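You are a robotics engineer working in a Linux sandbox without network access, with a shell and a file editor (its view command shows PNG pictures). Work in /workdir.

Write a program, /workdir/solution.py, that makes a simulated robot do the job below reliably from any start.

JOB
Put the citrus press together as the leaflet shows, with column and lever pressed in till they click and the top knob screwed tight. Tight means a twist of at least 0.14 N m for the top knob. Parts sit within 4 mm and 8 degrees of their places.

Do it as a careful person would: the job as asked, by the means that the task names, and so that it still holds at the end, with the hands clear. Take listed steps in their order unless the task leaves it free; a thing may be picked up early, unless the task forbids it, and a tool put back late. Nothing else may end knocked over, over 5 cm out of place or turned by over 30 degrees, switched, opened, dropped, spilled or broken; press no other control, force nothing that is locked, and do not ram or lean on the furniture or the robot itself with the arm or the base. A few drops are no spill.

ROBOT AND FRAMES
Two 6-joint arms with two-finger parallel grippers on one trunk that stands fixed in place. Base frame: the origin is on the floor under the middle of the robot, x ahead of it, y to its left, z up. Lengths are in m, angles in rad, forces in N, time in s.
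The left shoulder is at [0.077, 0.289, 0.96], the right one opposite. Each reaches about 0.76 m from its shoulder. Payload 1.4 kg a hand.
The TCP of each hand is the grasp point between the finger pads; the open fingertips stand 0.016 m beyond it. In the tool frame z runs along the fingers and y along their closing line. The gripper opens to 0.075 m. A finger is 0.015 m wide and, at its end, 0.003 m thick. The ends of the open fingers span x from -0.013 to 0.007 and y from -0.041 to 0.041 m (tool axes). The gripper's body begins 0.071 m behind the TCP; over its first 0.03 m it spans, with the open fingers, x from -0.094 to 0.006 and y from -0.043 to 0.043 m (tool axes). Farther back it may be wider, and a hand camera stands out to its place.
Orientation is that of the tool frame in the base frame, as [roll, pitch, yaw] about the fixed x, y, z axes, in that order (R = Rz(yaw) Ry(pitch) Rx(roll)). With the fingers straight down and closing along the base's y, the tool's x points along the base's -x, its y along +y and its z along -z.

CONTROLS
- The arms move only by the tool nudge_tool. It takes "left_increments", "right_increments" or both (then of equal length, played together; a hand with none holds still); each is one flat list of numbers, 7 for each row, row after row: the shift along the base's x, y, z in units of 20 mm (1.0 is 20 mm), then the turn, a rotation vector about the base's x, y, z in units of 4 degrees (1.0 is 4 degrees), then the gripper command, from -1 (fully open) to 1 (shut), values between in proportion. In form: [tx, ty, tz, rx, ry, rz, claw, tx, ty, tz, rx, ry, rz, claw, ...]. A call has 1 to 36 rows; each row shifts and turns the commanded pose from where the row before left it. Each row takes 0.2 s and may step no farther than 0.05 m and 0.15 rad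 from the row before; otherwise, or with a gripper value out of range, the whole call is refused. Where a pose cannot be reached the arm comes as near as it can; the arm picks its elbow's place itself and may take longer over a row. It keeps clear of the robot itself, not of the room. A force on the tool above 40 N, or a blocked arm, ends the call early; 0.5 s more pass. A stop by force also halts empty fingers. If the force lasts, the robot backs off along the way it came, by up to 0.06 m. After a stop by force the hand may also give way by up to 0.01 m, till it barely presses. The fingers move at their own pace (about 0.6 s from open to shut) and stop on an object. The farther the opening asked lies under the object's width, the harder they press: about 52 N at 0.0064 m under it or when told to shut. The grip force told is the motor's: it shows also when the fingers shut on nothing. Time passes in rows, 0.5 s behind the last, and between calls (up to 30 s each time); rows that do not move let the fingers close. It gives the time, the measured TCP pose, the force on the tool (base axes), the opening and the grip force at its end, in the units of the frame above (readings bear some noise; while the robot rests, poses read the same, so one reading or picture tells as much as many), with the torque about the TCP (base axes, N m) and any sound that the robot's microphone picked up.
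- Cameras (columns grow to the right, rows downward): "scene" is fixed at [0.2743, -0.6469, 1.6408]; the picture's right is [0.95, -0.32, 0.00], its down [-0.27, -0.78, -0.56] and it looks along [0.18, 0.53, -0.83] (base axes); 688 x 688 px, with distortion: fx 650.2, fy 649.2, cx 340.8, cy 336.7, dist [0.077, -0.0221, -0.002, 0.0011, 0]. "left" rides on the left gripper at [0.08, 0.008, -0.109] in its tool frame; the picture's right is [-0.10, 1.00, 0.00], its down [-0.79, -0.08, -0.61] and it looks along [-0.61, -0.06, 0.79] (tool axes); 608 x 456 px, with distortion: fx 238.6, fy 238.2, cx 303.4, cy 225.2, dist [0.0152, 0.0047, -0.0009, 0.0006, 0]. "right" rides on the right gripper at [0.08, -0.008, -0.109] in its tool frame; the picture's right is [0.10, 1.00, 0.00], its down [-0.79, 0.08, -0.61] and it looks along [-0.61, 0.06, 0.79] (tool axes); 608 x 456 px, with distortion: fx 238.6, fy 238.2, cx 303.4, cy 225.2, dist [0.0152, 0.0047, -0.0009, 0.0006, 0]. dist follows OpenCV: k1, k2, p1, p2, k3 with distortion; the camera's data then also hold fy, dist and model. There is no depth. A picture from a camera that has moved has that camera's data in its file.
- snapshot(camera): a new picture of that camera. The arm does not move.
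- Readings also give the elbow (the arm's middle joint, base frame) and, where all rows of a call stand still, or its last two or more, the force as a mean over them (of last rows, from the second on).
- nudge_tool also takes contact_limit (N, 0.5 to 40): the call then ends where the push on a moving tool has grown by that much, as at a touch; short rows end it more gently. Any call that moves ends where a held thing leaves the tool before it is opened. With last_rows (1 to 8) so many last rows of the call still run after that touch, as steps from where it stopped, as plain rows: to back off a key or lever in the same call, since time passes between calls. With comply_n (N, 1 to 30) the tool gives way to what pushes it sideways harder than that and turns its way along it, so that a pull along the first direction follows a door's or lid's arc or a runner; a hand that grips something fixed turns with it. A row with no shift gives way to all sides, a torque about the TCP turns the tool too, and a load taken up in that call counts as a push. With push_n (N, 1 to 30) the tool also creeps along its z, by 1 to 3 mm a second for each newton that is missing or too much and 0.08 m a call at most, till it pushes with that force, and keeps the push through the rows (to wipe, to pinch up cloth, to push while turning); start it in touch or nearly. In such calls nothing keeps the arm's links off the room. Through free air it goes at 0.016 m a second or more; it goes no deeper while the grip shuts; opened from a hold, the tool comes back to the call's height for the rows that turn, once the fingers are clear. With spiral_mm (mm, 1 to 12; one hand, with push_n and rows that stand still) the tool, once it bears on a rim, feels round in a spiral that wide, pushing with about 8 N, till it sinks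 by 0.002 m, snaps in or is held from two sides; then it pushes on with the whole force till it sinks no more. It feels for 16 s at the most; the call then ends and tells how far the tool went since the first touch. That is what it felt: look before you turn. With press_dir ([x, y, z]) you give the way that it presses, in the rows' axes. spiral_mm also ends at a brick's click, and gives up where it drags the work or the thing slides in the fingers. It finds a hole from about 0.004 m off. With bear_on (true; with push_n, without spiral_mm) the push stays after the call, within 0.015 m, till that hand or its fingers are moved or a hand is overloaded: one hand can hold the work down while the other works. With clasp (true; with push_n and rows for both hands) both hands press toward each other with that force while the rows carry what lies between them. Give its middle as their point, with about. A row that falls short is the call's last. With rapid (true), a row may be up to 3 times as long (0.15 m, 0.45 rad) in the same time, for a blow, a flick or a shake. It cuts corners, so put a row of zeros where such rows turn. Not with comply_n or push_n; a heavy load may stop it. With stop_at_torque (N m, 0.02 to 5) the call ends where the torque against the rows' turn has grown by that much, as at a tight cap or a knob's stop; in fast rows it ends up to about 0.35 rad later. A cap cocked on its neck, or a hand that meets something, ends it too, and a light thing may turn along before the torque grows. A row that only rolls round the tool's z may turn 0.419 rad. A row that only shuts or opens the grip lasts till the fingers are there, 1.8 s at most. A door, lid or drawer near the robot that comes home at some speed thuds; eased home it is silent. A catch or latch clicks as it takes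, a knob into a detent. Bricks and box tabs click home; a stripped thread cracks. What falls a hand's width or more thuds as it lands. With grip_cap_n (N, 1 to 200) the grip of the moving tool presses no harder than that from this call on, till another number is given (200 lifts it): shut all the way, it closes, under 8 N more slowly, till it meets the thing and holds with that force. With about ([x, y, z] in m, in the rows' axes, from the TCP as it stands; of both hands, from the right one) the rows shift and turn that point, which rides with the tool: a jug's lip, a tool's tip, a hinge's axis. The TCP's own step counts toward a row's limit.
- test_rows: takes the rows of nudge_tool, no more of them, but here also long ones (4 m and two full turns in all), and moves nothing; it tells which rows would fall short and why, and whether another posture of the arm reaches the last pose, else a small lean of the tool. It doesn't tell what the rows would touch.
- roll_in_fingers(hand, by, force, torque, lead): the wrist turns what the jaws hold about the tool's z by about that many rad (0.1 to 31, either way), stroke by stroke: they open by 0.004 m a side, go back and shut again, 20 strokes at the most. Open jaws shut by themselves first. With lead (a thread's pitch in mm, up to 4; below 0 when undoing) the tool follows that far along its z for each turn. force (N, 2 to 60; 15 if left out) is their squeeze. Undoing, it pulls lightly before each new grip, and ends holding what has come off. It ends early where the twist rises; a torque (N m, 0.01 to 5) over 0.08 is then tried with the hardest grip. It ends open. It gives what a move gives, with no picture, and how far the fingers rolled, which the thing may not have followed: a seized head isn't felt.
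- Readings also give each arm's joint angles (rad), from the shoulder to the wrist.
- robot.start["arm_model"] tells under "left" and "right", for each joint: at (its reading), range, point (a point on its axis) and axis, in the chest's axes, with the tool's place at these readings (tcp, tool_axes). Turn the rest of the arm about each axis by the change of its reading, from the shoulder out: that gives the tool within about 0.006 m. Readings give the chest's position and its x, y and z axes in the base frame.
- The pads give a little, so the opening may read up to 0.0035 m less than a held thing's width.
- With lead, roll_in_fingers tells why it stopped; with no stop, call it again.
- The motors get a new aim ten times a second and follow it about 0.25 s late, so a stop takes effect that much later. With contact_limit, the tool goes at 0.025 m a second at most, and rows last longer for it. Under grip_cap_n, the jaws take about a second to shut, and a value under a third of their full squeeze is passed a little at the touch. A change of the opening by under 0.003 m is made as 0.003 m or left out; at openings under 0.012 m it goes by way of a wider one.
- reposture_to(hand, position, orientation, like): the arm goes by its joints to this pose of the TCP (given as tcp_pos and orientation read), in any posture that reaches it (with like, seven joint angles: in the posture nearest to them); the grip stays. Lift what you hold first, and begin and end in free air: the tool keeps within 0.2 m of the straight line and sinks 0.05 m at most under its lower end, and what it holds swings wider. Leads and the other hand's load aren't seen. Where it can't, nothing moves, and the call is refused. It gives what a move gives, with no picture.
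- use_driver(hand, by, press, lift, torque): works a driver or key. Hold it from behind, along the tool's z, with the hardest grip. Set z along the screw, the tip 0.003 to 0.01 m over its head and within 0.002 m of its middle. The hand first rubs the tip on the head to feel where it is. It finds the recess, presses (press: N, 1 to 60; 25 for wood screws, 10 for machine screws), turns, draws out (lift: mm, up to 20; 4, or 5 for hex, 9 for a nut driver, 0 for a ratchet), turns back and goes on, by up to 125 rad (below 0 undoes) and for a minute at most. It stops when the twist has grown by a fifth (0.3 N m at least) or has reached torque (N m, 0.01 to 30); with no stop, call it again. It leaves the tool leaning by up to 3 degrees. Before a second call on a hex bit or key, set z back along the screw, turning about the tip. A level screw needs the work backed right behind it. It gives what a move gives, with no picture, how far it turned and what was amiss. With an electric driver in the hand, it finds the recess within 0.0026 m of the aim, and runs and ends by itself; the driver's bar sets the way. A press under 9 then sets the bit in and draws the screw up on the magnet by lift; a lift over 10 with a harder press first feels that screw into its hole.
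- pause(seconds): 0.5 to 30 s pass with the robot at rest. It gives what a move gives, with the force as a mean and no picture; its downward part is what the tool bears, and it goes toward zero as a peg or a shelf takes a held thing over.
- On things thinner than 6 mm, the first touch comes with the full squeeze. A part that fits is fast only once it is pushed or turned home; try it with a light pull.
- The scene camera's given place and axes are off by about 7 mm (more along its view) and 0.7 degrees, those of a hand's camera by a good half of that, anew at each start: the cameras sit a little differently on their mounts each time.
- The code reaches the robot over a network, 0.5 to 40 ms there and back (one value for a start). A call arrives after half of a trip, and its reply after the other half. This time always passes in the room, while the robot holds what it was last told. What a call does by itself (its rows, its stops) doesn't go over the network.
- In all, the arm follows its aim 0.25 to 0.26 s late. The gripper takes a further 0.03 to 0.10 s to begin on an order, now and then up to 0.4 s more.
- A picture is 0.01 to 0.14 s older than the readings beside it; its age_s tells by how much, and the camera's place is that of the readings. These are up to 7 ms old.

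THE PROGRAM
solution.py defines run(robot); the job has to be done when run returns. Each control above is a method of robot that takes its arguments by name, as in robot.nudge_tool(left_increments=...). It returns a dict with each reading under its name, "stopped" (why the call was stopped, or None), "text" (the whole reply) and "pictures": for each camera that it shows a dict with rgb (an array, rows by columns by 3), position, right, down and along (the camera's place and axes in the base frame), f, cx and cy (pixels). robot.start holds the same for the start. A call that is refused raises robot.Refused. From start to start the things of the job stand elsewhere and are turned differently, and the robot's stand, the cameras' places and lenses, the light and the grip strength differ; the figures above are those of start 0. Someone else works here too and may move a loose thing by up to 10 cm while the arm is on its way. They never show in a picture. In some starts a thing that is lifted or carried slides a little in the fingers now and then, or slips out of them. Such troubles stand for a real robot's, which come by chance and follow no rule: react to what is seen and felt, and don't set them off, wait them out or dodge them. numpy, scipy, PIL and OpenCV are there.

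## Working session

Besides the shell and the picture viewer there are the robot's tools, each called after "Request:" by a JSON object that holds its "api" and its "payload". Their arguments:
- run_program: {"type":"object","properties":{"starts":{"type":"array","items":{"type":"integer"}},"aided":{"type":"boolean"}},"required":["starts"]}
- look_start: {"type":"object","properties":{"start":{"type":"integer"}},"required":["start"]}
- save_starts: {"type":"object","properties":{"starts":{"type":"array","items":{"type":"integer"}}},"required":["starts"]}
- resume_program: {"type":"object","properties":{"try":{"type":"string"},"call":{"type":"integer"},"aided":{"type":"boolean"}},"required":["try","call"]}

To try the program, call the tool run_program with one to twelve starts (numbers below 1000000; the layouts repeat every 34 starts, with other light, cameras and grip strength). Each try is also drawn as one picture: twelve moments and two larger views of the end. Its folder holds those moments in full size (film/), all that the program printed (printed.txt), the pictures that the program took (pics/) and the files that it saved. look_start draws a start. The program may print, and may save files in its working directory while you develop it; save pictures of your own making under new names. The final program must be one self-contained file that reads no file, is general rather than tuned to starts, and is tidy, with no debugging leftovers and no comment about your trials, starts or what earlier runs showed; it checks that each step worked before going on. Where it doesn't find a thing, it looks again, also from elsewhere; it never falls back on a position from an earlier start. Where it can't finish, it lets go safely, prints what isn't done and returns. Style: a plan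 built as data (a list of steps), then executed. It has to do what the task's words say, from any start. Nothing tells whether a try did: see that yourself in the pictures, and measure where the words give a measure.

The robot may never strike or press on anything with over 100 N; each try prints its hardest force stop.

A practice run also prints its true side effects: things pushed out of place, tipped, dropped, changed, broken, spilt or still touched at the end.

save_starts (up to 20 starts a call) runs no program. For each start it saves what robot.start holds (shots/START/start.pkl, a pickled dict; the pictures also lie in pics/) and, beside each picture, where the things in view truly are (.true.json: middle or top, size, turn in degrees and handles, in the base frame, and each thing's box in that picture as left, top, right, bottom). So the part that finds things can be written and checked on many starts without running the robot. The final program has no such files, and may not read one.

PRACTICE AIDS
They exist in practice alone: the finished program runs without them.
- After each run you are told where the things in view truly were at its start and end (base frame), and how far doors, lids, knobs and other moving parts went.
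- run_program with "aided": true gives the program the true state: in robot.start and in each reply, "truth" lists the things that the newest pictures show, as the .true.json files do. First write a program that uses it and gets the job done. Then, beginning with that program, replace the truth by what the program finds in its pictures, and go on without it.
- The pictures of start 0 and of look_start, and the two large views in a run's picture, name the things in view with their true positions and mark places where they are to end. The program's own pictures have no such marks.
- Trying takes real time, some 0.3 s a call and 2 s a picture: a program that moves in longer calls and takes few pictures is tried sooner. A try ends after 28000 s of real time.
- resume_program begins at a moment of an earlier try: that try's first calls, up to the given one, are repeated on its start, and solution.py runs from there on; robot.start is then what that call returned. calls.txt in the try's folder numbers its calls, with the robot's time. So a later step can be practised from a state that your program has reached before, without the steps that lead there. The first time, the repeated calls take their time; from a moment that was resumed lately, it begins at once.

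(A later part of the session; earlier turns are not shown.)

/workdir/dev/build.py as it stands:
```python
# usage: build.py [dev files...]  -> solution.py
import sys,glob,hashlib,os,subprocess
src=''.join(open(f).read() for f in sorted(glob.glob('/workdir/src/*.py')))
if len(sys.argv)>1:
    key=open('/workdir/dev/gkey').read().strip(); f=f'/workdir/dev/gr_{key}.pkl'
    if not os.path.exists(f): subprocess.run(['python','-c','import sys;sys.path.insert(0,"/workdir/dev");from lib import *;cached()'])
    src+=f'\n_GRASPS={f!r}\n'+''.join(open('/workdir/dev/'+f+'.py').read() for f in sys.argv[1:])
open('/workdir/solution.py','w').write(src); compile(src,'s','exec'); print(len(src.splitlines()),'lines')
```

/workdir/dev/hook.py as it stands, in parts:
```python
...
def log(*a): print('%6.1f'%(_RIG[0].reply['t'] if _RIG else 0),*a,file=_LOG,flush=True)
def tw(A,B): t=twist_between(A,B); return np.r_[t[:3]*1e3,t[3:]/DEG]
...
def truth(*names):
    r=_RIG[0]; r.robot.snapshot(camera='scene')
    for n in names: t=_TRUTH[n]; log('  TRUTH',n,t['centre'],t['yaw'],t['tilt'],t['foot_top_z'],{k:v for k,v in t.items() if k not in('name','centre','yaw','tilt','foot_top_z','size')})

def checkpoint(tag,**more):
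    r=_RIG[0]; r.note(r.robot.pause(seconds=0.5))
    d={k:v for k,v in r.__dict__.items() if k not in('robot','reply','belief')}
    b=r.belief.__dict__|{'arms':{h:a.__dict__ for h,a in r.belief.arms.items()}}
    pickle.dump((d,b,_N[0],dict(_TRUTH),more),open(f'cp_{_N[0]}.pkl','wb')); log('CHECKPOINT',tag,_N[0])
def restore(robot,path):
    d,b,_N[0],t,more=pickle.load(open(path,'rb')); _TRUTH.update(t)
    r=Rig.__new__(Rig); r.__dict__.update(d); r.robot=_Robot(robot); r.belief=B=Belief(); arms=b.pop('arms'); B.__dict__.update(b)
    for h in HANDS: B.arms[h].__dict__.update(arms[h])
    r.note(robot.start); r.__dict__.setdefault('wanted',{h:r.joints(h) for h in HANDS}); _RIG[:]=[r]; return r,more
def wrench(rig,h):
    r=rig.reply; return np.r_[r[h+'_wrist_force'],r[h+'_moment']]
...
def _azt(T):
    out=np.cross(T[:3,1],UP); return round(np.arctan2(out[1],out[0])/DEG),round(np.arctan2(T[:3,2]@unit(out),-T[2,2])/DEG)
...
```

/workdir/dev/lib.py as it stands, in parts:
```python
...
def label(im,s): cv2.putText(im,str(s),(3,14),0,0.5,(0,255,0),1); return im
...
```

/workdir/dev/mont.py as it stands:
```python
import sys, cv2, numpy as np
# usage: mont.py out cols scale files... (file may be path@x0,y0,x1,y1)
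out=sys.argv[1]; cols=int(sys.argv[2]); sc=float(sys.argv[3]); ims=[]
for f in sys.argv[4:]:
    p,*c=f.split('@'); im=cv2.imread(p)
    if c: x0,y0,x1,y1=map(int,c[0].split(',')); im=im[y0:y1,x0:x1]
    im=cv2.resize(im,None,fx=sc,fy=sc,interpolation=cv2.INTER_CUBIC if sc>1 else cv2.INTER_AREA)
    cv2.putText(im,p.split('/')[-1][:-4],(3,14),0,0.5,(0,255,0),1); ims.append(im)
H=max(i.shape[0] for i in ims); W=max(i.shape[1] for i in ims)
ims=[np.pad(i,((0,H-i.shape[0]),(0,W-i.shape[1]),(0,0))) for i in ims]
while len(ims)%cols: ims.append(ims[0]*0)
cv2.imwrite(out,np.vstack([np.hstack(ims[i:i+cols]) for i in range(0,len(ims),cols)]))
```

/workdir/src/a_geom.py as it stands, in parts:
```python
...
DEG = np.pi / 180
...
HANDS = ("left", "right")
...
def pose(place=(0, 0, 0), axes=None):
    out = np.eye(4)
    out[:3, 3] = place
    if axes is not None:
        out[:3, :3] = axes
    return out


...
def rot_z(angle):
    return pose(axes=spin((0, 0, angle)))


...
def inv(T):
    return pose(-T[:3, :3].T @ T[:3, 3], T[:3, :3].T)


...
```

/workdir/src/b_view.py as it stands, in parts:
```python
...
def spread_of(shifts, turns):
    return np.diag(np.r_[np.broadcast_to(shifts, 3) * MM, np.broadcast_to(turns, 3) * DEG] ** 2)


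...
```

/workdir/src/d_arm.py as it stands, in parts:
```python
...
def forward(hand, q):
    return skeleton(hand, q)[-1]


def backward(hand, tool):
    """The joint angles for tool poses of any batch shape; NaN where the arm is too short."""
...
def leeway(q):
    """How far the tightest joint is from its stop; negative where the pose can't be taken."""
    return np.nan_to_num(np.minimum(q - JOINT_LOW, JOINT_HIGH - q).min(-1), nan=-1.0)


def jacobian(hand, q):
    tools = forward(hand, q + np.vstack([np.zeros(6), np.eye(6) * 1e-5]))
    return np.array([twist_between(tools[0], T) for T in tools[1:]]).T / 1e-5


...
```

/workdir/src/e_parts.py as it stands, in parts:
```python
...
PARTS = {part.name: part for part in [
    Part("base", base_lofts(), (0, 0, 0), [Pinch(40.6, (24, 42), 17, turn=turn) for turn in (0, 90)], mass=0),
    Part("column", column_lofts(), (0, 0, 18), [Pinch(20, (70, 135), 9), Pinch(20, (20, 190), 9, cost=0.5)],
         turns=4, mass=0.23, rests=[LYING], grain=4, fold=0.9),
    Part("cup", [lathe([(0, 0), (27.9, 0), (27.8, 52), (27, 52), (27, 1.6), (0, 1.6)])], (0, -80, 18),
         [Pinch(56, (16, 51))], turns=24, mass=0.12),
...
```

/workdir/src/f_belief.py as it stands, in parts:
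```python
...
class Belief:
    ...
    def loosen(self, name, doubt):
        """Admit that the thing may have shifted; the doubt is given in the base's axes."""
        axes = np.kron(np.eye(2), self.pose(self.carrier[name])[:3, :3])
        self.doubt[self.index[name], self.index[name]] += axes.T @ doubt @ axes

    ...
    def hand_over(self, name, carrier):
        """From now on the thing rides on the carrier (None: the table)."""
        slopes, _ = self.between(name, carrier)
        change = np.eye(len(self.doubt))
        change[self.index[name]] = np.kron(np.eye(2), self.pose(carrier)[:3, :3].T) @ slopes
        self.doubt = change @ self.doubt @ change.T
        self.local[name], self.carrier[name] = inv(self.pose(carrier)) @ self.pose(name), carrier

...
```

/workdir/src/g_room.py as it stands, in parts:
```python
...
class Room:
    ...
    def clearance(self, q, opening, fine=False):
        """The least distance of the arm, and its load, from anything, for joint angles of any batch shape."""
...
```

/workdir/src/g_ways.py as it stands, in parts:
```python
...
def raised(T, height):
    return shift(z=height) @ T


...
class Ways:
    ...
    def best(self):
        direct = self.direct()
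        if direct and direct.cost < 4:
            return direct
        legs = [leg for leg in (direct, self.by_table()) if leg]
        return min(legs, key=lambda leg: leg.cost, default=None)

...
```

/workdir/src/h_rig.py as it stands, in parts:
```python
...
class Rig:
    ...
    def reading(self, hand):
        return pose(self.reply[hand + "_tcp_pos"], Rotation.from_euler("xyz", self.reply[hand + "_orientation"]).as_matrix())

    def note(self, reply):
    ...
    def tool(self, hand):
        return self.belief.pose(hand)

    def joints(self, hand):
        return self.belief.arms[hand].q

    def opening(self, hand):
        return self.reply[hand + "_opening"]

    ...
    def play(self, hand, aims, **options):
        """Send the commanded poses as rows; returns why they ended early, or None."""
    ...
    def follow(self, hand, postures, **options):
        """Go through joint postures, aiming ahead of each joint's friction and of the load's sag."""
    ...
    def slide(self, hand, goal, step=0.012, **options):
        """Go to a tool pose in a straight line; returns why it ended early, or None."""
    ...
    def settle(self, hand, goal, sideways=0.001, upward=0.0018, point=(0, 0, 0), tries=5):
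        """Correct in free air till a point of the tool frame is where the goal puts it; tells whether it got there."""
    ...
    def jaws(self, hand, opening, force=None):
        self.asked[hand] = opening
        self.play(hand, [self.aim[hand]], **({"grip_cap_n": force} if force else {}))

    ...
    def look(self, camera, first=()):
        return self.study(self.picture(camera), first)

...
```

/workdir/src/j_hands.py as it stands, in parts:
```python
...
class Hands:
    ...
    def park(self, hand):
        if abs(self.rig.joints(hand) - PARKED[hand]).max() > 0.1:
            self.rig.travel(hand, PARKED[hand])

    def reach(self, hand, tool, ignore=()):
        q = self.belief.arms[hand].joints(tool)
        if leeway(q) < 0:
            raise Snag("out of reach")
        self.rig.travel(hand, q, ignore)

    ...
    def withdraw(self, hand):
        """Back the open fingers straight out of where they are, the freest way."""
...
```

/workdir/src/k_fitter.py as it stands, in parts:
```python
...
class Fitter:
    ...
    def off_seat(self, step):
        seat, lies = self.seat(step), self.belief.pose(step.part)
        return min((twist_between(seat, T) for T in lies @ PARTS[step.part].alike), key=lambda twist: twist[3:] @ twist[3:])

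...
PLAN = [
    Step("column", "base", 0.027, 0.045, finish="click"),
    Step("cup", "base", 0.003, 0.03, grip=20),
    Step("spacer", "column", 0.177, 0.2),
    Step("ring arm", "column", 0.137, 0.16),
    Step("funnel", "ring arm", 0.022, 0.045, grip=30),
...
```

```bash
cd /workdir; W=80 dev/lg 023 | cut -c1-150
```

```text
 443.5 best knob left cost 1.0 final True w 36 at [ 0. -4. 29.] pick (-68, 35) place (-48, 35) [486.6 -28.5] calls 0
 454.8 look 324 left lev:0.62/1.1 kno:0.43/0.9
 456.6 look 326 left kno:0.51/0.6 lev:0.67/0.8
 457.6 settle True [-1. 0.3 -0.6 0.1 0.1 0.1] bias [ 1.7 -1.7 4.6 1.8 -2.6 1.4] calls 0
 460.3 look 330 left kno:0.59/0.7 lev:0.61/2.5
 460.3 take knob opening 35.0 inhand [-0.1 -1.2 -1.4 0.7 -0.3 0. ] F [ 1.3 -5.4 -1.3] dz 9.8 calls 10
 460.3 best knob left cost 0.0 final True w 36 at [-0.1 -5.2 27.6] pick (-69, 34) place (-18, 36) [486.6 -28.6] calls 0
 465.3 look 332 left hea:0.59/1.5 col:0.47/1.3 spr:0.46/0.3 buf:0.67/1.7 rin:0.4
 471.6 watch True [ -21.3 -217.6 -14.6] calls 1
 471.6 look 335 right hea:0.43/1.4 col:0.59/0.9 buf:0.77/1.2 kno:0.56/1.1
 471.6 look 336 left hea:0.58/0.7 col:0.42/1.1 spr:0.47/0.6 rin:0.43/0.4 kno:0.5
 471.6 settle True [ 0. -1.2 0.7 0.7 0.2 0. ] bias [ 1.7 -1.7 4.6 1.8 -2.6 1.4] calls 0
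 473.1 CHECKPOINT above 337
 474.2 z 11 off [ 0.1 -1. 13. -0.4 0.1 -5.1] F [ 6.1 -7.7 4.6] push 0
 474.2 TRUTH knob [0.486, -0.03, 0.986] 114.0 1 [0.974, 0.999] {}
 475.1 z 0 off [-0.2 -1. 12.7 -0.2 0.1 -5.2] F [ 2.4 -2.5 3.7] push 2
 475.1 TRUTH knob [0.486, -0.03, 0.986] 114.0 1 [0.974, 0.998] {}
 476.1 z 0 off [-0. -1. 12.6 -0.3 -0.1 -5.1] F [ 1. -1.4 3.5] push 3
 476.1 TRUTH knob [0.486, -0.03, 0.986] 114.0 1 [0.974, 0.999] {}
 477.1 z 0 off [ 0.1 -0.5 12.1 -0.3 -0.1 -5.1] F [-2.6 1.5 1.9] push 3
 477.1 TRUTH knob [0.486, -0.03, 0.986] 114.0 1 [0.974, 0.999] {}
 478.0 z 0 off [ 0.1 -0.6 11.9 -0.4 -0.1 -5.1] F [-4.3 3.2 2. ] push 4
 478.0 TRUTH knob [0.486, -0.03, 0.986] 114.0 1 [0.974, 0.999] {}
 478.9 z 0 off [ 0.2 -1.1 12.3 -0.4 -0.2 -5.1] F [ 0.8 -1.7 6.6] push 5
 478.9 TRUTH knob [0.486, -0.03, 0.986] 114.0 1 [0.974, 0.999] {}
 480.0 CHECKPOINT on 350
 481.5 z 0 off [ 0. 1.1 8.2 0.1 0.1 -5.2] F [-0.1 -0.8 1.4] push 3
 481.5 TRUTH knob [0.486, -0.028, 0.982] 99.0 0 [0.97, 0.994] {}
 481.5 [ 6. -9. 8.]
 483.1 z 0 off [ 0.5 1.5 8.1 -0.3 -0.5 -5.3] F [-0.4 -0.2 2. ] push 3
 483.1 TRUTH knob [0.486, -0.028, 0.982] 84.0 0 [0.97, 0.994] {}
 483.1 [ 3. -8. 12.]
 484.6 z 0 off [ 0.3 1.4 7.7 -0.3 -0.2 -4.9] F [-2.5 1.2 1.7] push 3
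 484.6 TRUTH knob [0.486, -0.028, 0.982] 69.0 0 [0.97, 0.994] {}
 484.6 [-2. -6. 8.]
 486.2 z 0 off [ 0.9 1.2 7.5 -0.4 -0.5 -4.8] F [-3.8 1.7 -0.4] push 3
 486.2 TRUTH knob [0.486, -0.028, 0.982] 54.0 0 [0.97, 0.994] {}
 486.2 [ 2. 8. 12.]
 486.2 look 359 right hea:0.43/0.5 col:0.77/0.3 buf:0.82/1.0 kno:0.52/1.4
 488.0 TRUTH knob [0.486, -0.028, 0.982] 54.0 0 [0.97, 0.994] {}
 488.0 look 363 right hea:0.40/0.7 col:0.72/0.5 buf:0.83/0.5 kno:0.54/0.9
 489.2 CHECKPOINT off 364
```

```bash
cd /workdir; cat > dev/e9.py <<'E'
def sweeps(rig,name):
    B=rig.belief; part=PARTS[name]; grasps,price,widths=part.grasps; T=pose(B.pose(name)[:3,3]); best=[]
    A=np.arange(0,360,7.5)*DEG; turns=np.array([T@rot_z(a) for a in A])
    for hand in HANDS:
        room=rig.room(hand,[name],True)
        for g,p in zip(grasps,price):
            if p>1.2 or g[2,2]>-0.3: continue
            q=room.arm.joints(turns@g); ok=(leeway(q)>0.12)&(abs(q[:,4])<1.15)
            if ok.sum()<5: continue
            ok[ok]=room.clearance(q[ok],0.05)>0.005
            runs=ndimage.label(np.r_[ok,ok])[0]; n=np.bincount(runs)[1:]
            if len(n): k=np.flatnonzero(runs==n.argmax()+1); best.append((n.max()-8*p,hand,g,k[-1]*7.5*DEG,k[0]*7.5*DEG,p))
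    return max(best,key=lambda b:b[0])
def run(robot):
    rig,more=restore(robot,'/workdir/runs/023_start3/cp_364.pkl'); B=rig.belief; F=Fitter(rig,more['area']); step=PLAN[9]; H=F.hands; name='knob'
    H.withdraw('left'); H.park('left'); B.hand_over('knob','column')
    _,hand,g,a0,a1,p=sweeps(rig,name); print(hand,g[:3,3]*1e3,_azt(g),a0/DEG,a1/DEG,p)
    at=lambda a,h=0:raised(pose(B.pose(name)[:3,3])@rot_z(a)@g,h); arm=B.arms[hand]
    rig.jaws(hand,0.05,200); mid=(a0+a1)/2
    H.reach(hand,at(mid,0.03)); rig.look(hand,[name]); rig.slide(hand,at(mid)); rig.settle(hand,at(mid)); n=int((a0-a1)/0.13)+1
    rig.follow(hand,arm.joints(np.array([at(a) for a in np.linspace(mid,a0,n//2+1)[1:]])))
    for k in range(26):
        e0=tw(at(a0),rig.tool(hand))
        rig.jaws(hand,0,6); op=rig.opening(hand)
        r=rig.follow(hand,arm.joints(np.array([at(a) for a in np.linspace(a0,a1,n+1)[1:]])))
        q=rig.joints(hand); dq=backward(hand,rig.aim[hand])-q; W=np.linalg.solve(jacobian(hand,q).T,rig.STIFFNESS*dq)
        w=wrench(rig,hand); e1=tw(at(a1),rig.tool(hand)); rig.robot.snapshot(camera='scene'); t=_TRUTH['knob']
        log(k,r,'op %.1f'%(op*1e3),'gf',rig.reply[hand+'_grasp_force'],'e0',e0[:3],'e1',e1[[0,1,2,5]],'Mz %.2f lag %.2f'%(w[5],-W[5]),'F',w[:3],t['yaw'],t['foot_top_z'][1])
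        rig.jaws(hand,0.05)
        rig.follow(hand,arm.joints(np.array([at(a) for a in np.linspace(a1,a0,n+1)[1:]])))
        if k%2: B.loosen(name,spread_of((0.1,0.1,1.5),(0.1,0.1,0.1))); rig.look(hand,[name]); log('off',F.off_seat(step)[:3]*1e3)
        if k%4==3: checkpoint('k',area=F.area,hand=hand,g=g,a=(a0,a1))
E
python dev/build.py hook e9
```

```text
1793 lines
```

Request:
{"api": "resume_program", "payload": {"try": "023_start3", "call": 364, "aided": true}}

```text
start 3: the program ran to its end; ended at 856 s after 159 calls; force stops 0; side effects: press knob is still touched; picture: runs/024_start3/film.png
truly, at the start (base frame, m): press base middle [0.432, -0.039, 0.762], turned -79.0 degrees; juice cup middle [0.432, -0.217, 0.766], turned 128.0 degrees; square spacer middle [0.46, 0.1, 0.76], turned -71.0 degrees; ring arm middle [0.384, 0.249, 0.753], turned 176.0 degrees; juice funnel middle [0.257, -0.044, 0.761], turned 10.0 degrees; strainer cone middle [0.542, -0.185, 0.76], turned 159.0 degrees; return spring middle [0.619, 0.085, 0.764], turned 47.0 degrees; press head middle [0.413, -0.349, 0.762], turned 12.0 degrees; rubber buffer middle [0.537, 0.166, 0.748], turned -112.0 degrees; square column middle [0.272, 0.222, 0.75], turned 104.0 degrees; top knob middle [0.249, -0.24, 0.752], turned 52.0 degrees; press lever middle [0.539, -0.325, 0.751], turned -166.0 degrees
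truly, at the end (base frame, m): press base middle [0.432, -0.039, 0.762], turned -78.0 degrees; juice cup middle [0.408, -0.043, 0.784], turned 131.0 degrees; square spacer middle [0.487, -0.029, 0.805], turned -78.0 degrees; ring arm middle [0.436, -0.039, 0.838], turned -78.0 degrees; juice funnel middle [0.407, -0.045, 0.837], turned -20.0 degrees; strainer cone middle [0.407, -0.045, 0.866], turned 163.0 degrees; return spring middle [0.486, -0.028, 0.876], turned -13.0 degrees; press head middle [0.442, -0.045, 0.922], turned -78.0 degrees; rubber buffer middle [0.486, -0.029, 0.953], turned -166.0 degrees; square column middle [0.486, -0.028, 0.866], turned -78.0 degrees; top knob middle [0.486, -0.028, 0.974], turned 112.0 degrees; press lever middle [0.539, -0.325, 0.751], turned -166.0 degrees; press leaflet middle [0.769, -0.062, 0.873], turned -90.0 degrees
left [ 0. -6. 11.] (-90, 60) 479.99999999999994 345.0 0.5222072541042446
```

```bash
cd /workdir; dev/lg 024 | cut -c1-170
```

```text
 508.1 settle True [-0.6 0.5 -0.7 0.1 -0.1 0. ] bias [ 1.7 -3.9 2. -0.1 -0.3 -0.7] calls 3
 508.1 REPLY 374 {'left hand out of reach, approached as far as the arm can': 'row 9 (row 9: the arm would meet the other arm; short by 0.001 m and 0.07 rad)'}
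 516.6 0 None op 34.7 gf 4.2 e0 [-0.2 -0.8 -0.2] e1 [ 1.3 -1.1 -1.2 -1.6] Mz 0.06 lag -483.28 F [-4. 1.2 -0.4] -78.0 0.993
 529.1 1 None op 33.6 gf 6.4 e0 [ 1.1 -0.2 0. ] e1 [ 1.2 -2.1 -4.5 -1.4] Mz 0.03 lag -247.90 F [-6.5 1.5 0.3] 151.0 0.993
 534.6 off [-0.2 0.6 6.8]
 541.8 2 None op 34.3 gf 6.9 e0 [1.7 0.4 1.8] e1 [ 1.3 -1.6 -1.4 -1.6] Mz 0.03 lag -290.89 F [-5.5 1.4 0.8] 19.0 0.992
 554.4 3 None op 34.3 gf 6.5 e0 [ 0.8 -0.5 -0.4] e1 [ 1.3 -1.8 -1.4 -1.4] Mz 0.05 lag -464.59 F [-5.1 1.6 0.4] -113.0 0.992
 560.3 off [-0.2 0.4 5.7]
 561.5 CHECKPOINT k 397
 568.3 4 None op 33.8 gf 6.5 e0 [ 1.9 -1. 1. ] e1 [ 1.6 -0.7 -3. -1.4] Mz 0.05 lag -467.99 F [-4.8 1.4 -0.2] 116.0 0.991
 569.7 REPLY 402 {'left hand out of reach, approached as far as the arm can': 'row 19 (row 19: the arm would meet the other arm; short by 0.0 m and 0.052 rad)'}
 576.3 REPLY 404 {'left hand out of reach, approached as far as the arm can': "row 19 (row 19: the arm can't take that pose from this posture; short by 0.001 m and 0.052 
 580.6 5 out of reach op 34.3 gf 6.0 e0 [ 2.2 -2.9 0.1] e1 [ 1.5 -2.6 -4.2 -1. ] Mz 0.03 lag -494.22 F [-3.7 0.6 -0.7] -11.0 0.991
 581.6 REPLY 407 {'left hand out of reach, approached as far as the arm can': 'row 19 (row 19: the arm would meet the other arm; short by 0.001 m and 0.052 rad)'}
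 585.9 off [-0.3 0.3 4.8]
 588.1 REPLY 410 {'left hand out of reach, approached as far as the arm can': 'row 19 (row 19: joint 4 at its end (1 is at the shoulder); short by 0.0 m and 0.052 rad)'}
 592.5 6 out of reach op 33.8 gf 9.5 e0 [ 3.2 -1.7 0.6] e1 [ 1.6 -1.8 -3.2 -1.3] Mz 0.06 lag -498.33 F [-4.9 0.8 -0.2] -143.0 0.991
 593.6 REPLY 413 {'left hand out of reach, approached as far as the arm can': 'row 19 (row 19: the arm would meet the other arm; short by 0.001 m and 0.07 rad)'}
 600.1 REPLY 415 {'left hand out of reach, approached as far as the arm can': "row 19 (row 19: the arm can't take that pose from this posture; short by 0.001 m and 0.087 
 604.4 7 out of reach op 33.6 gf 6.1 e0 [ 3.4 -2.6 -0.6] e1 [ 1.1 -3.1 -3.7 -0.4] Mz 0.01 lag -165.72 F [-3.6 1.9 0. ] 92.0 0.99
 605.3 REPLY 418 {'left hand out of reach, approached as far as the arm can': 'row 19 (row 19: the arm would meet the other arm; short by 0.001 m and 0.087 rad)'}
 609.7 off [-0.2 0.2 4. ]
 611.0 CHECKPOINT k 420
 613.4 REPLY 422 {'left hand out of reach, approached as far as the arm can': "row 19 (row 19: the arm can't take that pose from this posture; short by 0.001 m and 0.087 
 617.7 8 out of reach op 33.8 gf 4.0 e0 [ 5.6 -4.2 0.7] e1 [ 1.1 -5.2 -3.8 -0.5] Mz 0.10 lag -380.03 F [-5. 1.7 -0.5] -28.0 0.99
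 619.5 REPLY 425 {'left hand out of reach, approached as far as the arm can': 'row 19 (row 19: the arm would meet the other arm; short by 0.001 m and 0.105 rad)'}
 625.8 REPLY 427 {'left hand out of reach, approached as far as the arm can': "row 19 (row 19: the arm can't take that pose from this posture; short by 0.001 m and 0.105 
 630.3 9 out of reach op 33.8 gf 6.7 e0 [ 6.2 -5.4 0.1] e1 [ 0.6 -6.1 -4.6 -0. ] Mz 0.03 lag -417.54 F [-7.3 1.4 0.4] -147.0 0.989
 632.1 REPLY 430 {'left hand out of reach, approached as far as the arm can': 'row 19 (row 19: the arm would meet the other arm; short by 0.001 m and 0.105 rad)'}
 636.4 off [-0.2 0.2 3.2]
 638.4 REPLY 433 {'left hand out of reach, approached as far as the arm can': "row 19 (row 19: the arm can't take that pose from this posture; short by 0.002 m and 0.105 
 642.7 10 out of reach op 33.8 gf 7.0 e0 [ 8.9 -5.6 -0.1] e1 [ 0.7 -7.7 -4.4 0.4] Mz 0.08 lag -357.33 F [-3.4 1.5 -0.6] 95.0 0.989
 644.0 REPLY 436 {'left hand out of reach, approached as far as the arm can': 'row 19 (row 19: the arm would meet the other arm; short by 0.001 m and 0.122 rad)'}
 650.3 REPLY 438 {'left hand out of reach, approached as far as the arm can': "row 19 (row 19: the arm can't take that pose from this posture; short by 0.001 m and 0.122 
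 654.9 11 out of reach op 33.1 gf 6.1 e0 [11. -6. 0.5] e1 [ 0.4 -9.9 -5.1 0.6] Mz 0.11 lag -324.41 F [-7. 1.3 0.5] -25.0 0.988
 654.9 REPLY 440 {'left hand out of reach, approached as far as the arm can': "row 1 (row 1: the arm can't take that pose from this posture; short by 0.0 m and 0.052 rad)
 656.7 REPLY 441 {'left hand out of reach, approached as far as the arm can': 'row 19 (row 19: the arm would meet the other arm; short by 0.0 m and 0.087 rad)'}
 661.0 off [-0.2 0.2 2.3]
 662.3 CHECKPOINT k 443
 664.8 REPLY 445 {'left hand out of reach, approached as far as the arm can': "row 19 (row 19: the arm can't take that pose from this posture; short by 0.001 m and 0.105 
 669.2 12 out of reach op 32.9 gf 5.4 e0 [13.9 -3.7 -0.2] e1 [ 0.8 -11.8 -5. 3.2] Mz 0.08 lag -581.25 F [-7. 2.4 0.4] -141.0 0.988
 670.1 REPLY 448 {'left hand out of reach, approached as far as the arm can': 'row 19 (row 19: the arm would meet the other arm; short by 0.001 m and 0.122 rad)'}
 676.9 REPLY 450 {'left hand out of reach, approached as far as the arm can': "row 19 (row 19: the arm can't take that pose from this posture; short by 0.001 m and 0.122 
 681.2 13 out of reach op 32.4 gf 5.4 e0 [13.9 -3.6 -0.9] e1 [ 0.7 -12.6 -5.2 3.8] Mz 0.14 lag -658.72 F [-6.2 2.1 -0.5] 99.0 0.988
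 682.1 REPLY 453 {'left hand out of reach, approached as far as the arm can': 'row 19 (row 19: the arm would meet the other arm; short by 0.001 m and 0.122 rad)'}
 686.5 off [-0.2 0. 1.5]
 688.7 REPLY 456 {'left hand out of reach, approached as far as the arm can': "row 19 (row 19: the arm can't take that pose from this posture; short by 0.001 m and 0.122 
 693.1 14 out of reach op 32.2 gf 7.1 e0 [17.5 -1.6 -0.7] e1 [ -0. -14.1 -4.5 3.9] Mz 0.08 lag -346.99 F [ 0.3 -1.6 0.3] -21.0 0.987
 694.0 REPLY 459 {'left hand out of reach, approached as far as the arm can': 'row 18 (row 18: the arm would meet the other arm; short by 0.0 m and 0.052 rad)'}
 700.1 REPLY 461 {'left hand out of reach, approached as far as the arm can': "row 19 (row 19: the arm can't take that pose from this posture; short by 0.0 m and 0.052 ra
 704.4 15 out of reach op 32.4 gf 8.8 e0 [17.9 -2.6 -1.5] e1 [ -1.1 -18.4 -6.7 3.5] Mz 0.14 lag -467.70 F [-7.2 1. 0.1] -119.0 0.987
 705.4 REPLY 464 {'left hand out of reach, approached as far as the arm can': 'row 18 (row 18: the arm would meet the other arm; short by 0.001 m and 0.052 rad)'}
 709.5 off [-0.2 -0.1 0.6]
 710.8 CHECKPOINT k 466
 712.7 REPLY 468 {'left hand out of reach, approached as far as the arm can': "row 19 (row 19: the arm can't take that pose from this posture; short by 0.001 m and 0.052 
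 717.5 16 out of reach op 32.4 gf 5.8 e0 [18. -2.5 -1.6] e1 [ -0.8 -17.5 -4.9 3.5] Mz 0.15 lag -625.05 F [-2.7 -0.2 -0.5] 134.0 0.987
 718.5 REPLY 471 {'left hand out of reach, approached as far as the arm can': 'row 18 (row 18: the arm would meet the other arm; short by 0.0 m and 0.052 rad)'}
 725.5 REPLY 473 {'stopped': 'stopped in row 19 (left hand): the held thing left the tool; the commanded pose is now the measured one', 'left hand out of reach, approache
 730.5 17 stopped in row 19 (left hand): the held thing left the tool; the commanded pose is now the measured one op 32.2 gf 3.6 e0 [18. -2.6 -1.8] e1 [ -4.9 -26.4 -1. 2.
 731.4 REPLY 476 {'left hand out of reach, approached as far as the arm can': 'row 20 (row 20: the arm would meet the other arm; short by 0.001 m and 0.105 rad)'}
 735.9 off [-0.2 -0.1 0.4]
 738.4 REPLY 479 {'left hand out of reach, approached as far as the arm can': "row 19 (row 19: the arm can't take that pose from this posture; short by 0.0 m and 0.052 ra
 742.7 18 out of reach op 34.0 gf 4.8 e0 [2.2 0.7 0.5] e1 [ 0.7 -4.7 1.7 -2.9] Mz 0.04 lag -931.93 F [-3.4 0.4 -0.4] 123.0 0.986
 743.7 REPLY 482 {'left hand out of reach, approached as far as the arm can': 'row 19 (row 19: the arm would meet the other arm; short by 0.001 m and 0.052 rad)'}
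 753.6 REPLY 484 {'left hand out of reach, approached as far as the arm can': "row 19 (row 19: the arm can't take that pose from this posture; short by 0.001 m and 0.07 r
 758.0 19 out of reach op 35.7 gf 3.7 e0 [ 1.6 0.3 -1.6] e1 [-0.1 -5.8 -1.3 -2.8] Mz 0.03 lag -460.65 F [-6. 0.6 -0.4] 117.0 0.986
 759.3 REPLY 487 {'left hand out of reach, approached as far as the arm can': 'row 19 (row 19: the arm would meet the other arm; short by 0.001 m and 0.07 rad)'}
 763.6 off [-0.3 -0.1 0.3]
 764.9 CHECKPOINT k 489
 766.8 REPLY 491 {'left hand out of reach, approached as far as the arm can': 'row 19 (row 19: joint 4 at its end (1 is at the shoulder); short by 0.001 m and 0.07 rad)'}
 771.6 20 out of reach op 34.0 gf 6.0 e0 [ 3.5 -0.8 -0.9] e1 [-0.4 -7.9 0.8 -3.1] Mz -0.02 lag -895.04 F [ 3.4 -3.2 0.3] 117.0 0.986
 772.5 REPLY 494 {'left hand out of reach, approached as far as the arm can': 'row 19 (row 19: the arm would meet the other arm; short by 0.001 m and 0.07 rad)'}
 782.4 REPLY 496 {'left hand out of reach, approached as far as the arm can': "row 19 (row 19: the arm can't take that pose from this posture; short by 0.001 m and 0.087 
 787.1 21 out of reach op 36.1 gf 4.2 e0 [ 2.5 -1.2 -2.3] e1 [-0.4 -7.4 -1.7 -2.5] Mz 0.06 lag -501.33 F [ 2.3 -2.3 -0.1] 113.0 0.986
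 787.9 REPLY 499 {'left hand out of reach, approached as far as the arm can': 'row 19 (row 19: the arm would meet the other arm; short by 0.001 m and 0.087 rad)'}
 792.2 off [-0.4 -0.2 0.3]
 798.0 REPLY 502 {'left hand out of reach, approached as far as the arm can': "row 19 (row 19: the arm can't take that pose from this posture; short by 0.001 m and 0.087 
 802.4 22 out of reach op 36.1 gf 1.6 e0 [ 4.7 -2.9 -2. ] e1 [-0.9 -9.2 -2. -1.9] Mz 0.01 lag -327.52 F [-3.3 -0.2 0.2] 112.0 0.986
 803.3 REPLY 505 {'left hand out of reach, approached as far as the arm can': 'row 19 (row 19: the arm would meet the other arm; short by 0.001 m and 0.105 rad)'}
 813.1 REPLY 507 {'left hand out of reach, approached as far as the arm can': "row 19 (row 19: the arm can't take that pose from this posture; short by 0.002 m and 0.105 
 818.0 23 out of reach op 36.3 gf 4.7 e0 [ 6.8 -3.2 -1.5] e1 [ -1.2 -11.3 -2.8 -2. ] Mz 0.07 lag -825.82 F [-0.4 -2.9 0. ] 112.0 0.986
 819.0 REPLY 510 {'left hand out of reach, approached as far as the arm can': 'row 19 (row 19: the arm would meet the other arm; short by 0.001 m and 0.122 rad)'}
 823.3 off [-0.4 -0.2 0.4]
 824.6 CHECKPOINT k 512
 830.1 REPLY 514 {'left hand out of reach, approached as far as the arm can': "row 19 (row 19: the arm can't take that pose from this posture; short by 0.002 m and 0.122 
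 834.4 24 out of reach op 36.6 gf 2.1 e0 [ 8.7 -4.8 -1.4] e1 [ -1.8 -14.3 -3. -1.6] Mz 0.06 lag -833.61 F [-5.3 -0.3 0.2] 112.0 0.986
 836.2 REPLY 517 {'left hand out of reach, approached as far as the arm can': 'row 19 (row 19: the arm would meet the other arm; short by 0.001 m and 0.105 rad)'}
 846.1 REPLY 519 {'left hand out of reach, approached as far as the arm can': "row 19 (row 19: the arm can't take that pose from this posture; short by 0.002 m and 0.122 
 850.4 25 out of reach op 36.1 gf 2.6 e0 [10.6 -4.6 -2.3] e1 [ -2.7 -16.8 -3.9 -0.8] Mz 0.04 lag -389.78 F [-7.4 1.5 0.2] 112.0 0.986
 851.3 REPLY 522 {'left hand out of reach, approached as far as the arm can': 'row 19 (row 19: the arm would meet the other arm; short by 0.001 m and 0.122 rad)'}
```

```bash
cd /workdir; awk '($1>=365 && $1<=382) || ($1>=398 && $1<=412) || ($1>=438 && $1<=441)' runs/024_start3/moves.txt | sed -E 's/  +/ /g' | cut -c1-175; python dev/mont.py v/a.png 3 1 $(ls runs/024_start3/film/0[259]*)
```

```text
365 365 l 5 [-0.534 0.672 0.743 1.215 -0.358 0.506] dq [ 5.4 -6.8 -15.5 14.2 -12.1 7.8] F [-8.4 3.9 -5.1 0. -0.1 0. ] op 49.9 
366 366 l 18 [ 0.354 -0.462 1.924 1.393 -0.004 -0.001] dq [ 3.9 -7.7 4.7 2.1 4.4 1.8] F [ 0.3 -0.4 -0.1 0. 0. 0. ] op 49.9 
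367 367 l 1 [ 0.354 -0.462 1.925 1.393 -0.004 -0.001] dq [ 3.9 -7.5 4.2 2.4 4.4 1.8] F [-0.4 -1. 0.5 0. -0. -0. ] op 49.9 
368 368 l 25 [-0.654 0.337 1.637 0.121 0.007 -0.032] dq [-1.2 0.9 0.2 0.4 5.9 -4.7] F [-0.5 1.4 -0.3 -0. 0. -0.1] op 49.9 
370 370 l 3 [-0.658 0.362 1.724 0.005 0.011 -0.034] dq [ -1.5 -0.3 12.4 -11.3 6.3 -4.2] F [ 0. 0.9 0.6 0. 0. -0. ] op 49.9 
371 371 l 1 [-0.661 0.361 1.728 -0.002 0.016 -0.037] dq [-1.1 4.7 -5. 2.2 4.5 -4.4] F [-0.3 1. 0.3 0. 0. 0. ] op 49.9 
372 372 l 1 [-0.662 0.368 1.718 0. 0.017 -0.037] dq [-1.4 2.3 -5.8 7.2 4.6 -5.5] F [-4.7 3.2 -0.7 -0. -0. 0. ] op 49.9 
373 373 l 1 [-0.663 0.369 1.711 0.005 0.019 -0.038] dq [-0.1 3. -4.8 6. 2.3 -6. ] F [-0.7 0.9 0.1 0. -0. -0. ] op 49.9 
374 374 l 9 [-0.869 0.845 0.816 1.066 1.001 -1.129] dq [ -5.1 143.2 -272.2 246.3 34.2 -131.5] F [-5.1 8.6 -2.9 0. 0. -0. ] op 49.9 out of reach
375 375 l 1 [-0.869 0.851 0.804 1.076 1.002 -1.13 ] dq [ -4.4 137.3 -260.1 236.3 33.4 -130.3] F [ 1.2 -1.3 1.7 0. 0.1 -0. ] op 34.7 
376 376 l 19 [-0.451 1.099 0.333 1.45 -1.013 1.24 ] dq [ 5. -136.5 268.3 -176. -0.6 -50.4] F [-4. 1.2 -0.4 -0. 0. 0.1] op 34.7 
378 378 l 1 [-0.45 1.097 0.336 1.447 -1.012 1.238] dq [ 4.5 -134. 265.4 -172.6 -1.2 -48.7] F [0.1 0.1 0.5 0. 0. 0. ] op 49.7 
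379 379 l 19 [-0.865 0.852 0.799 1.077 0.997 -1.125] dq [ -7.4 133.5 -253.7 234.7 36.7 -134. ] F [ 2.5 -3.1 1.6 -0. 0. -0. ] op 49.7 
380 380 l 1 [-0.867 0.863 0.796 1.081 1.005 -1.133] dq [ -5.5 123. -250.3 230.1 28.3 -126. ] F [ 0.1 1.9 -0.6 0. -0.1 0. ] op 33.6 
381 381 l 19 [-0.454 1.078 0.385 1.415 -1.005 1.23 ] dq [ 8.2 -114.4 213.5 -139.2 -8.1 -40.5] F [-6.5 1.5 0.3 -0. 0. 0. ] op 33.6 
398 398 l 1 [-0.867 0.857 0.81 1.066 1.001 -1.12 ] dq [ -6.3 128.5 -258.5 242.2 31.1 -141.5] F [-0.4 2.6 0. 0.1 -0.1 -0. ] op 33.8 
399 399 l 19 [-0.451 1.103 0.339 1.444 -1.009 1.233] dq [ 5. -145.1 276.7 -181.9 -2.9 -45.8] F [-4.8 1.4 -0.2 0. -0. 0.1] op 33.8 
401 401 l 1 [-0.453 1.11 0.32 1.454 -1.008 1.234] dq [ 7.3 -151.9 296.1 -192.2 -3.5 -47.5] F [ 0. -0.3 0.2 -0. 0. -0. ] op 49.7 
402 402 l 19 [-0.867 0.867 0.779 1.08 0.994 -1.122] dq [ -5.9 116.2 -221.4 223.4 38.8 -140.3] F [-3.7 5.9 -2.3 -0.1 0. -0. ] op 49.7 out of reach
403 403 l 1 [-0.868 0.86 0.809 1.066 1.001 -1.12 ] dq [ -5.9 123.4 -251.1 237. 31.5 -142.5] F [-4.6 9.3 0.1 -0.1 -0.1 -0. ] op 34.3 
404 404 l 19 [-0.455 1.108 0.335 1.437 -1.007 1.214] dq [ 8.4 -147.6 279.5 -174.5 -6.5 -25.9] F [-3.7 0.6 -0.7 -0. -0. 0. ] op 34.0 out of reach
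406 406 l 1 [-0.454 1.107 0.335 1.438 -1.009 1.215] dq [ 8. -146.9 278.8 -175.6 -4.1 -26.8] F [-1.4 0.9 -0.2 0.1 0. 0. ] op 50.1 
407 407 l 19 [-0.867 0.844 0.828 1.034 0.992 -1.102] dq [ -6.3 139.6 -269.1 268.6 40.2 -159.7] F [-5.3 9.8 -3. -0. -0.1 -0. ] op 50.1 out of reach
409 409 l 1 [-0.867 0.857 0.814 1.057 1.003 -1.106] dq [ -6.3 125.6 -255.4 245.7 29.1 -156.2] F [-1.2 2.4 -0.5 -0. -0.1 0. ] op 33.8 
410 410 l 19 [-0.453 1.106 0.339 1.439 -1.009 1.224] dq [ 7.7 -153.8 293.8 -186.9 -3.5 -37.3] F [-4.9 0.8 -0.2 0. -0. 0.1] op 33.8 out of reach
412 412 l 1 [-0.455 1.111 0.319 1.447 -1.009 1.224] dq [ 9.4 -158.9 313.4 -194.8 -3. -37.1] F [ 2.3 -1.9 0.3 0. 0. 0. ] op 49.9 
438 438 l 19 [-0.468 1.097 0.373 1.377 -1.003 1.134] dq [ 21.3 -141.6 259.9 -129.2 -10.2 53.5] F [-7. 1.3 0.5 0. -0.1 0.1] op 32.9 out of reach
440 440 l 1 [-0.471 1.083 0.401 1.366 -1.003 1.135] dq [ 24. -127.2 231.7 -117.7 -9.6 52. ] F [ 1.6 -0.5 0.8 0. 0. -0. ] op 49.9 out of reach
441 441 l 19 [-0.853 0.86 0.815 0.998 0.981 -1.112] dq [ -21.7 119. -237.4 292. 51.7 -152.1] F [ 0.2 1.2 0.2 0. 0. -0. ] op 49.9 out of reach
```

View /workdir/v/a.png

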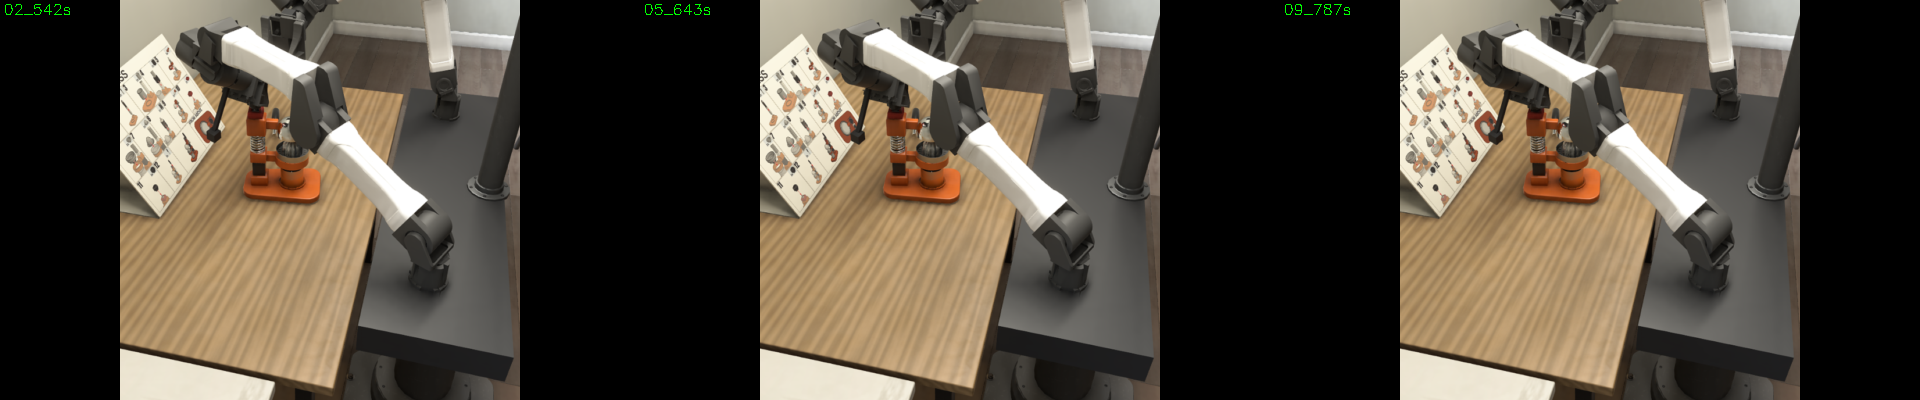

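```bash
cd /workdir
cat > dev/e9.py <<'E'
def run(robot):
    rig,more=restore(robot,'/workdir/runs/024_start3/cp_489.pkl'); B=rig.belief; F=Fitter(rig,more['area']); step=PLAN[9]; H=F.hands; name='knob'
    hand,g,(a0,a1)=more['hand'],more['g'],more['a']; arm=B.arms[hand]
    at=lambda a,h=0:raised(pose(B.pose(name)[:3,3])@rot_z(a)@g,h); mid=(a0+a1)/2
    rig.follow(hand,arm.joints(np.array([at(a) for a in np.linspace(a0,mid,10)[1:]]))); rig.slide(hand,at(mid,0.04)); H.park('right')
    def probe(tag):
        L=[]; q0=arm.joints(at(mid,0.04)); rng=np.random.default_rng(0)
        for i in range(6):
            rig.play(hand,[forward(hand,q0+(-1)**i*0.03)]); rig.play(hand,[forward(hand,q0)]); L.append((q0-rig.joints(hand))*1e3)
        log(tag,np.mean(L,0),np.std(L,0))
    probe('before')
    for i in range(2):
        T=rig.reading(hand) if i==0 else raised(rig.reading(hand),0.02); t=rig.reply['t']
        r=rig.robot.reposture_to(hand=hand,position=[float(x) for x in T[:3,3]],orientation=[float(x) for x in Rotation.from_matrix(T[:3,:3]).as_euler('xyz')],like=list(rig.reply[hand+'_joint angles']))
        rig.note(r); log(r['t']-t,tw(T,rig.reading(hand))); print(r['text'][:300]); rig.aim[hand]=T; rig.bias[hand]*=0
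        probe('after')
    a=mid+20*DEG
    rig.slide(hand,at(a,0.02)); rig.look(hand,[name]); rig.slide(hand,at(a)); rig.settle(hand,at(a)); checkpoint('pre',area=F.area,hand=hand,g=g,a=a)
    rig.jaws(hand,0,200); T=rig.tool(hand); c=B.pose(name)[:3,3]
    for k in range(36):
        goal=pose(c)@rot_z(-k*1.25*DEG)@inv(pose(c))@T
        r=rig.follow(hand,[arm.joints(goal)]*2)
        q=rig.joints(hand); dq=backward(hand,rig.aim[hand])-q; W=np.linalg.solve(jacobian(hand,q).T,rig.STIFFNESS*dq)
        w=wrench(rig,hand); rig.robot.snapshot(camera='right') if 0 else None
        log(k,r,'op %.1f'%(rig.opening(hand)*1e3),'gf',rig.reply[hand+'_grasp_force'],'moved',tw(T,rig.tool(hand)),'Mz %.2f lag %.2f'%(w[5],-W[5]),'F',w[:3])
        if k%6==0: truth('knob')
    rig.jaws(hand,0.05); truth('knob')
E
python dev/build.py hook e9
```

```text
1788 lines
```

Request:
{"api": "resume_program", "payload": {"try": "024_start3", "call": 489, "aided": true}}

```text
start 3: the program ran to its end; ended at 845 s after 93 calls; force stops 0; side effects: none; picture: runs/025_start3/film.png
truly, at the start (base frame, m): press base middle [0.432, -0.039, 0.762], turned -79.0 degrees; juice cup middle [0.432, -0.217, 0.766], turned 128.0 degrees; square spacer middle [0.46, 0.1, 0.76], turned -71.0 degrees; ring arm middle [0.384, 0.249, 0.753], turned 176.0 degrees; juice funnel middle [0.257, -0.044, 0.761], turned 10.0 degrees; strainer cone middle [0.542, -0.185, 0.76], turned 159.0 degrees; return spring middle [0.619, 0.085, 0.764], turned 47.0 degrees; press head middle [0.413, -0.349, 0.762], turned 12.0 degrees; rubber buffer middle [0.537, 0.166, 0.748], turned -112.0 degrees; square column middle [0.272, 0.222, 0.75], turned 104.0 degrees; top knob middle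 [0.249, -0.24, 0.752], turned 52.0 degrees; press lever middle [0.539, -0.325, 0.751], turned -166.0 degrees
truly, at the end (base frame, m): press base middle [0.432, -0.039, 0.762], turned -78.0 degrees; juice cup middle [0.408, -0.043, 0.784], turned 131.0 degrees; square spacer middle [0.487, -0.029, 0.805], turned -78.0 degrees; ring arm middle [0.436, -0.039, 0.837], turned -78.0 degrees; juice funnel middle [0.407, -0.046, 0.837], turned -20.0 degrees; strainer cone middle [0.406, -0.045, 0.866], turned 163.0 degrees; return spring middle [0.486, -0.029, 0.876], turned -13.0 degrees; press head middle [0.442, -0.045, 0.922], turned -78.0 degrees; rubber buffer middle [0.486, -0.029, 0.954], turned -170.0 degrees; square column middle [0.486, -0.028, 0.866], turned -78.0 degrees; top knob middle [0.486, -0.028, 0.974], turned 112.0 degrees; press lever middle [0.539, -0.325, 0.751], turned -166.0 degrees; press leaflet middle [0.769, -0.062, 0.873], turned -90.0 degrees
t: 784.3
left_tcp_pos: [0.4942, -0.0403, 1.022]
left_orientation: [-3.089, 1.067, 2.447]
left_wrist_force: [-2.4, 1.3, -1.1]
left_moment: [0.0, -0.03, -0.01]
left_opening: 0.0504
left_grasp_force: 0.1
left_joint angles: [0.635, 0.36, 0.0, 1.573, 0.147, 1.466, -0.028]
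left_elbow: [0.151, 0.2329, 1.20
t: 794.1
left_tcp_pos: [0.4911, -0.0377, 1.0399]
left_orientation: [-3.072, 1.064, 2.573]
left_wrist_force: [-0.6, -0.4, -3.0]
left_moment: [-0.05, -0.07, 0.12]
left_opening: 0.0504
left_grasp_force: 0.0
left_joint angles: [0.665, 0.335, 0.0, 1.534, 0.206, 1.585, 0.045]
left_elbow: [0.1439, 0.234, 1
```

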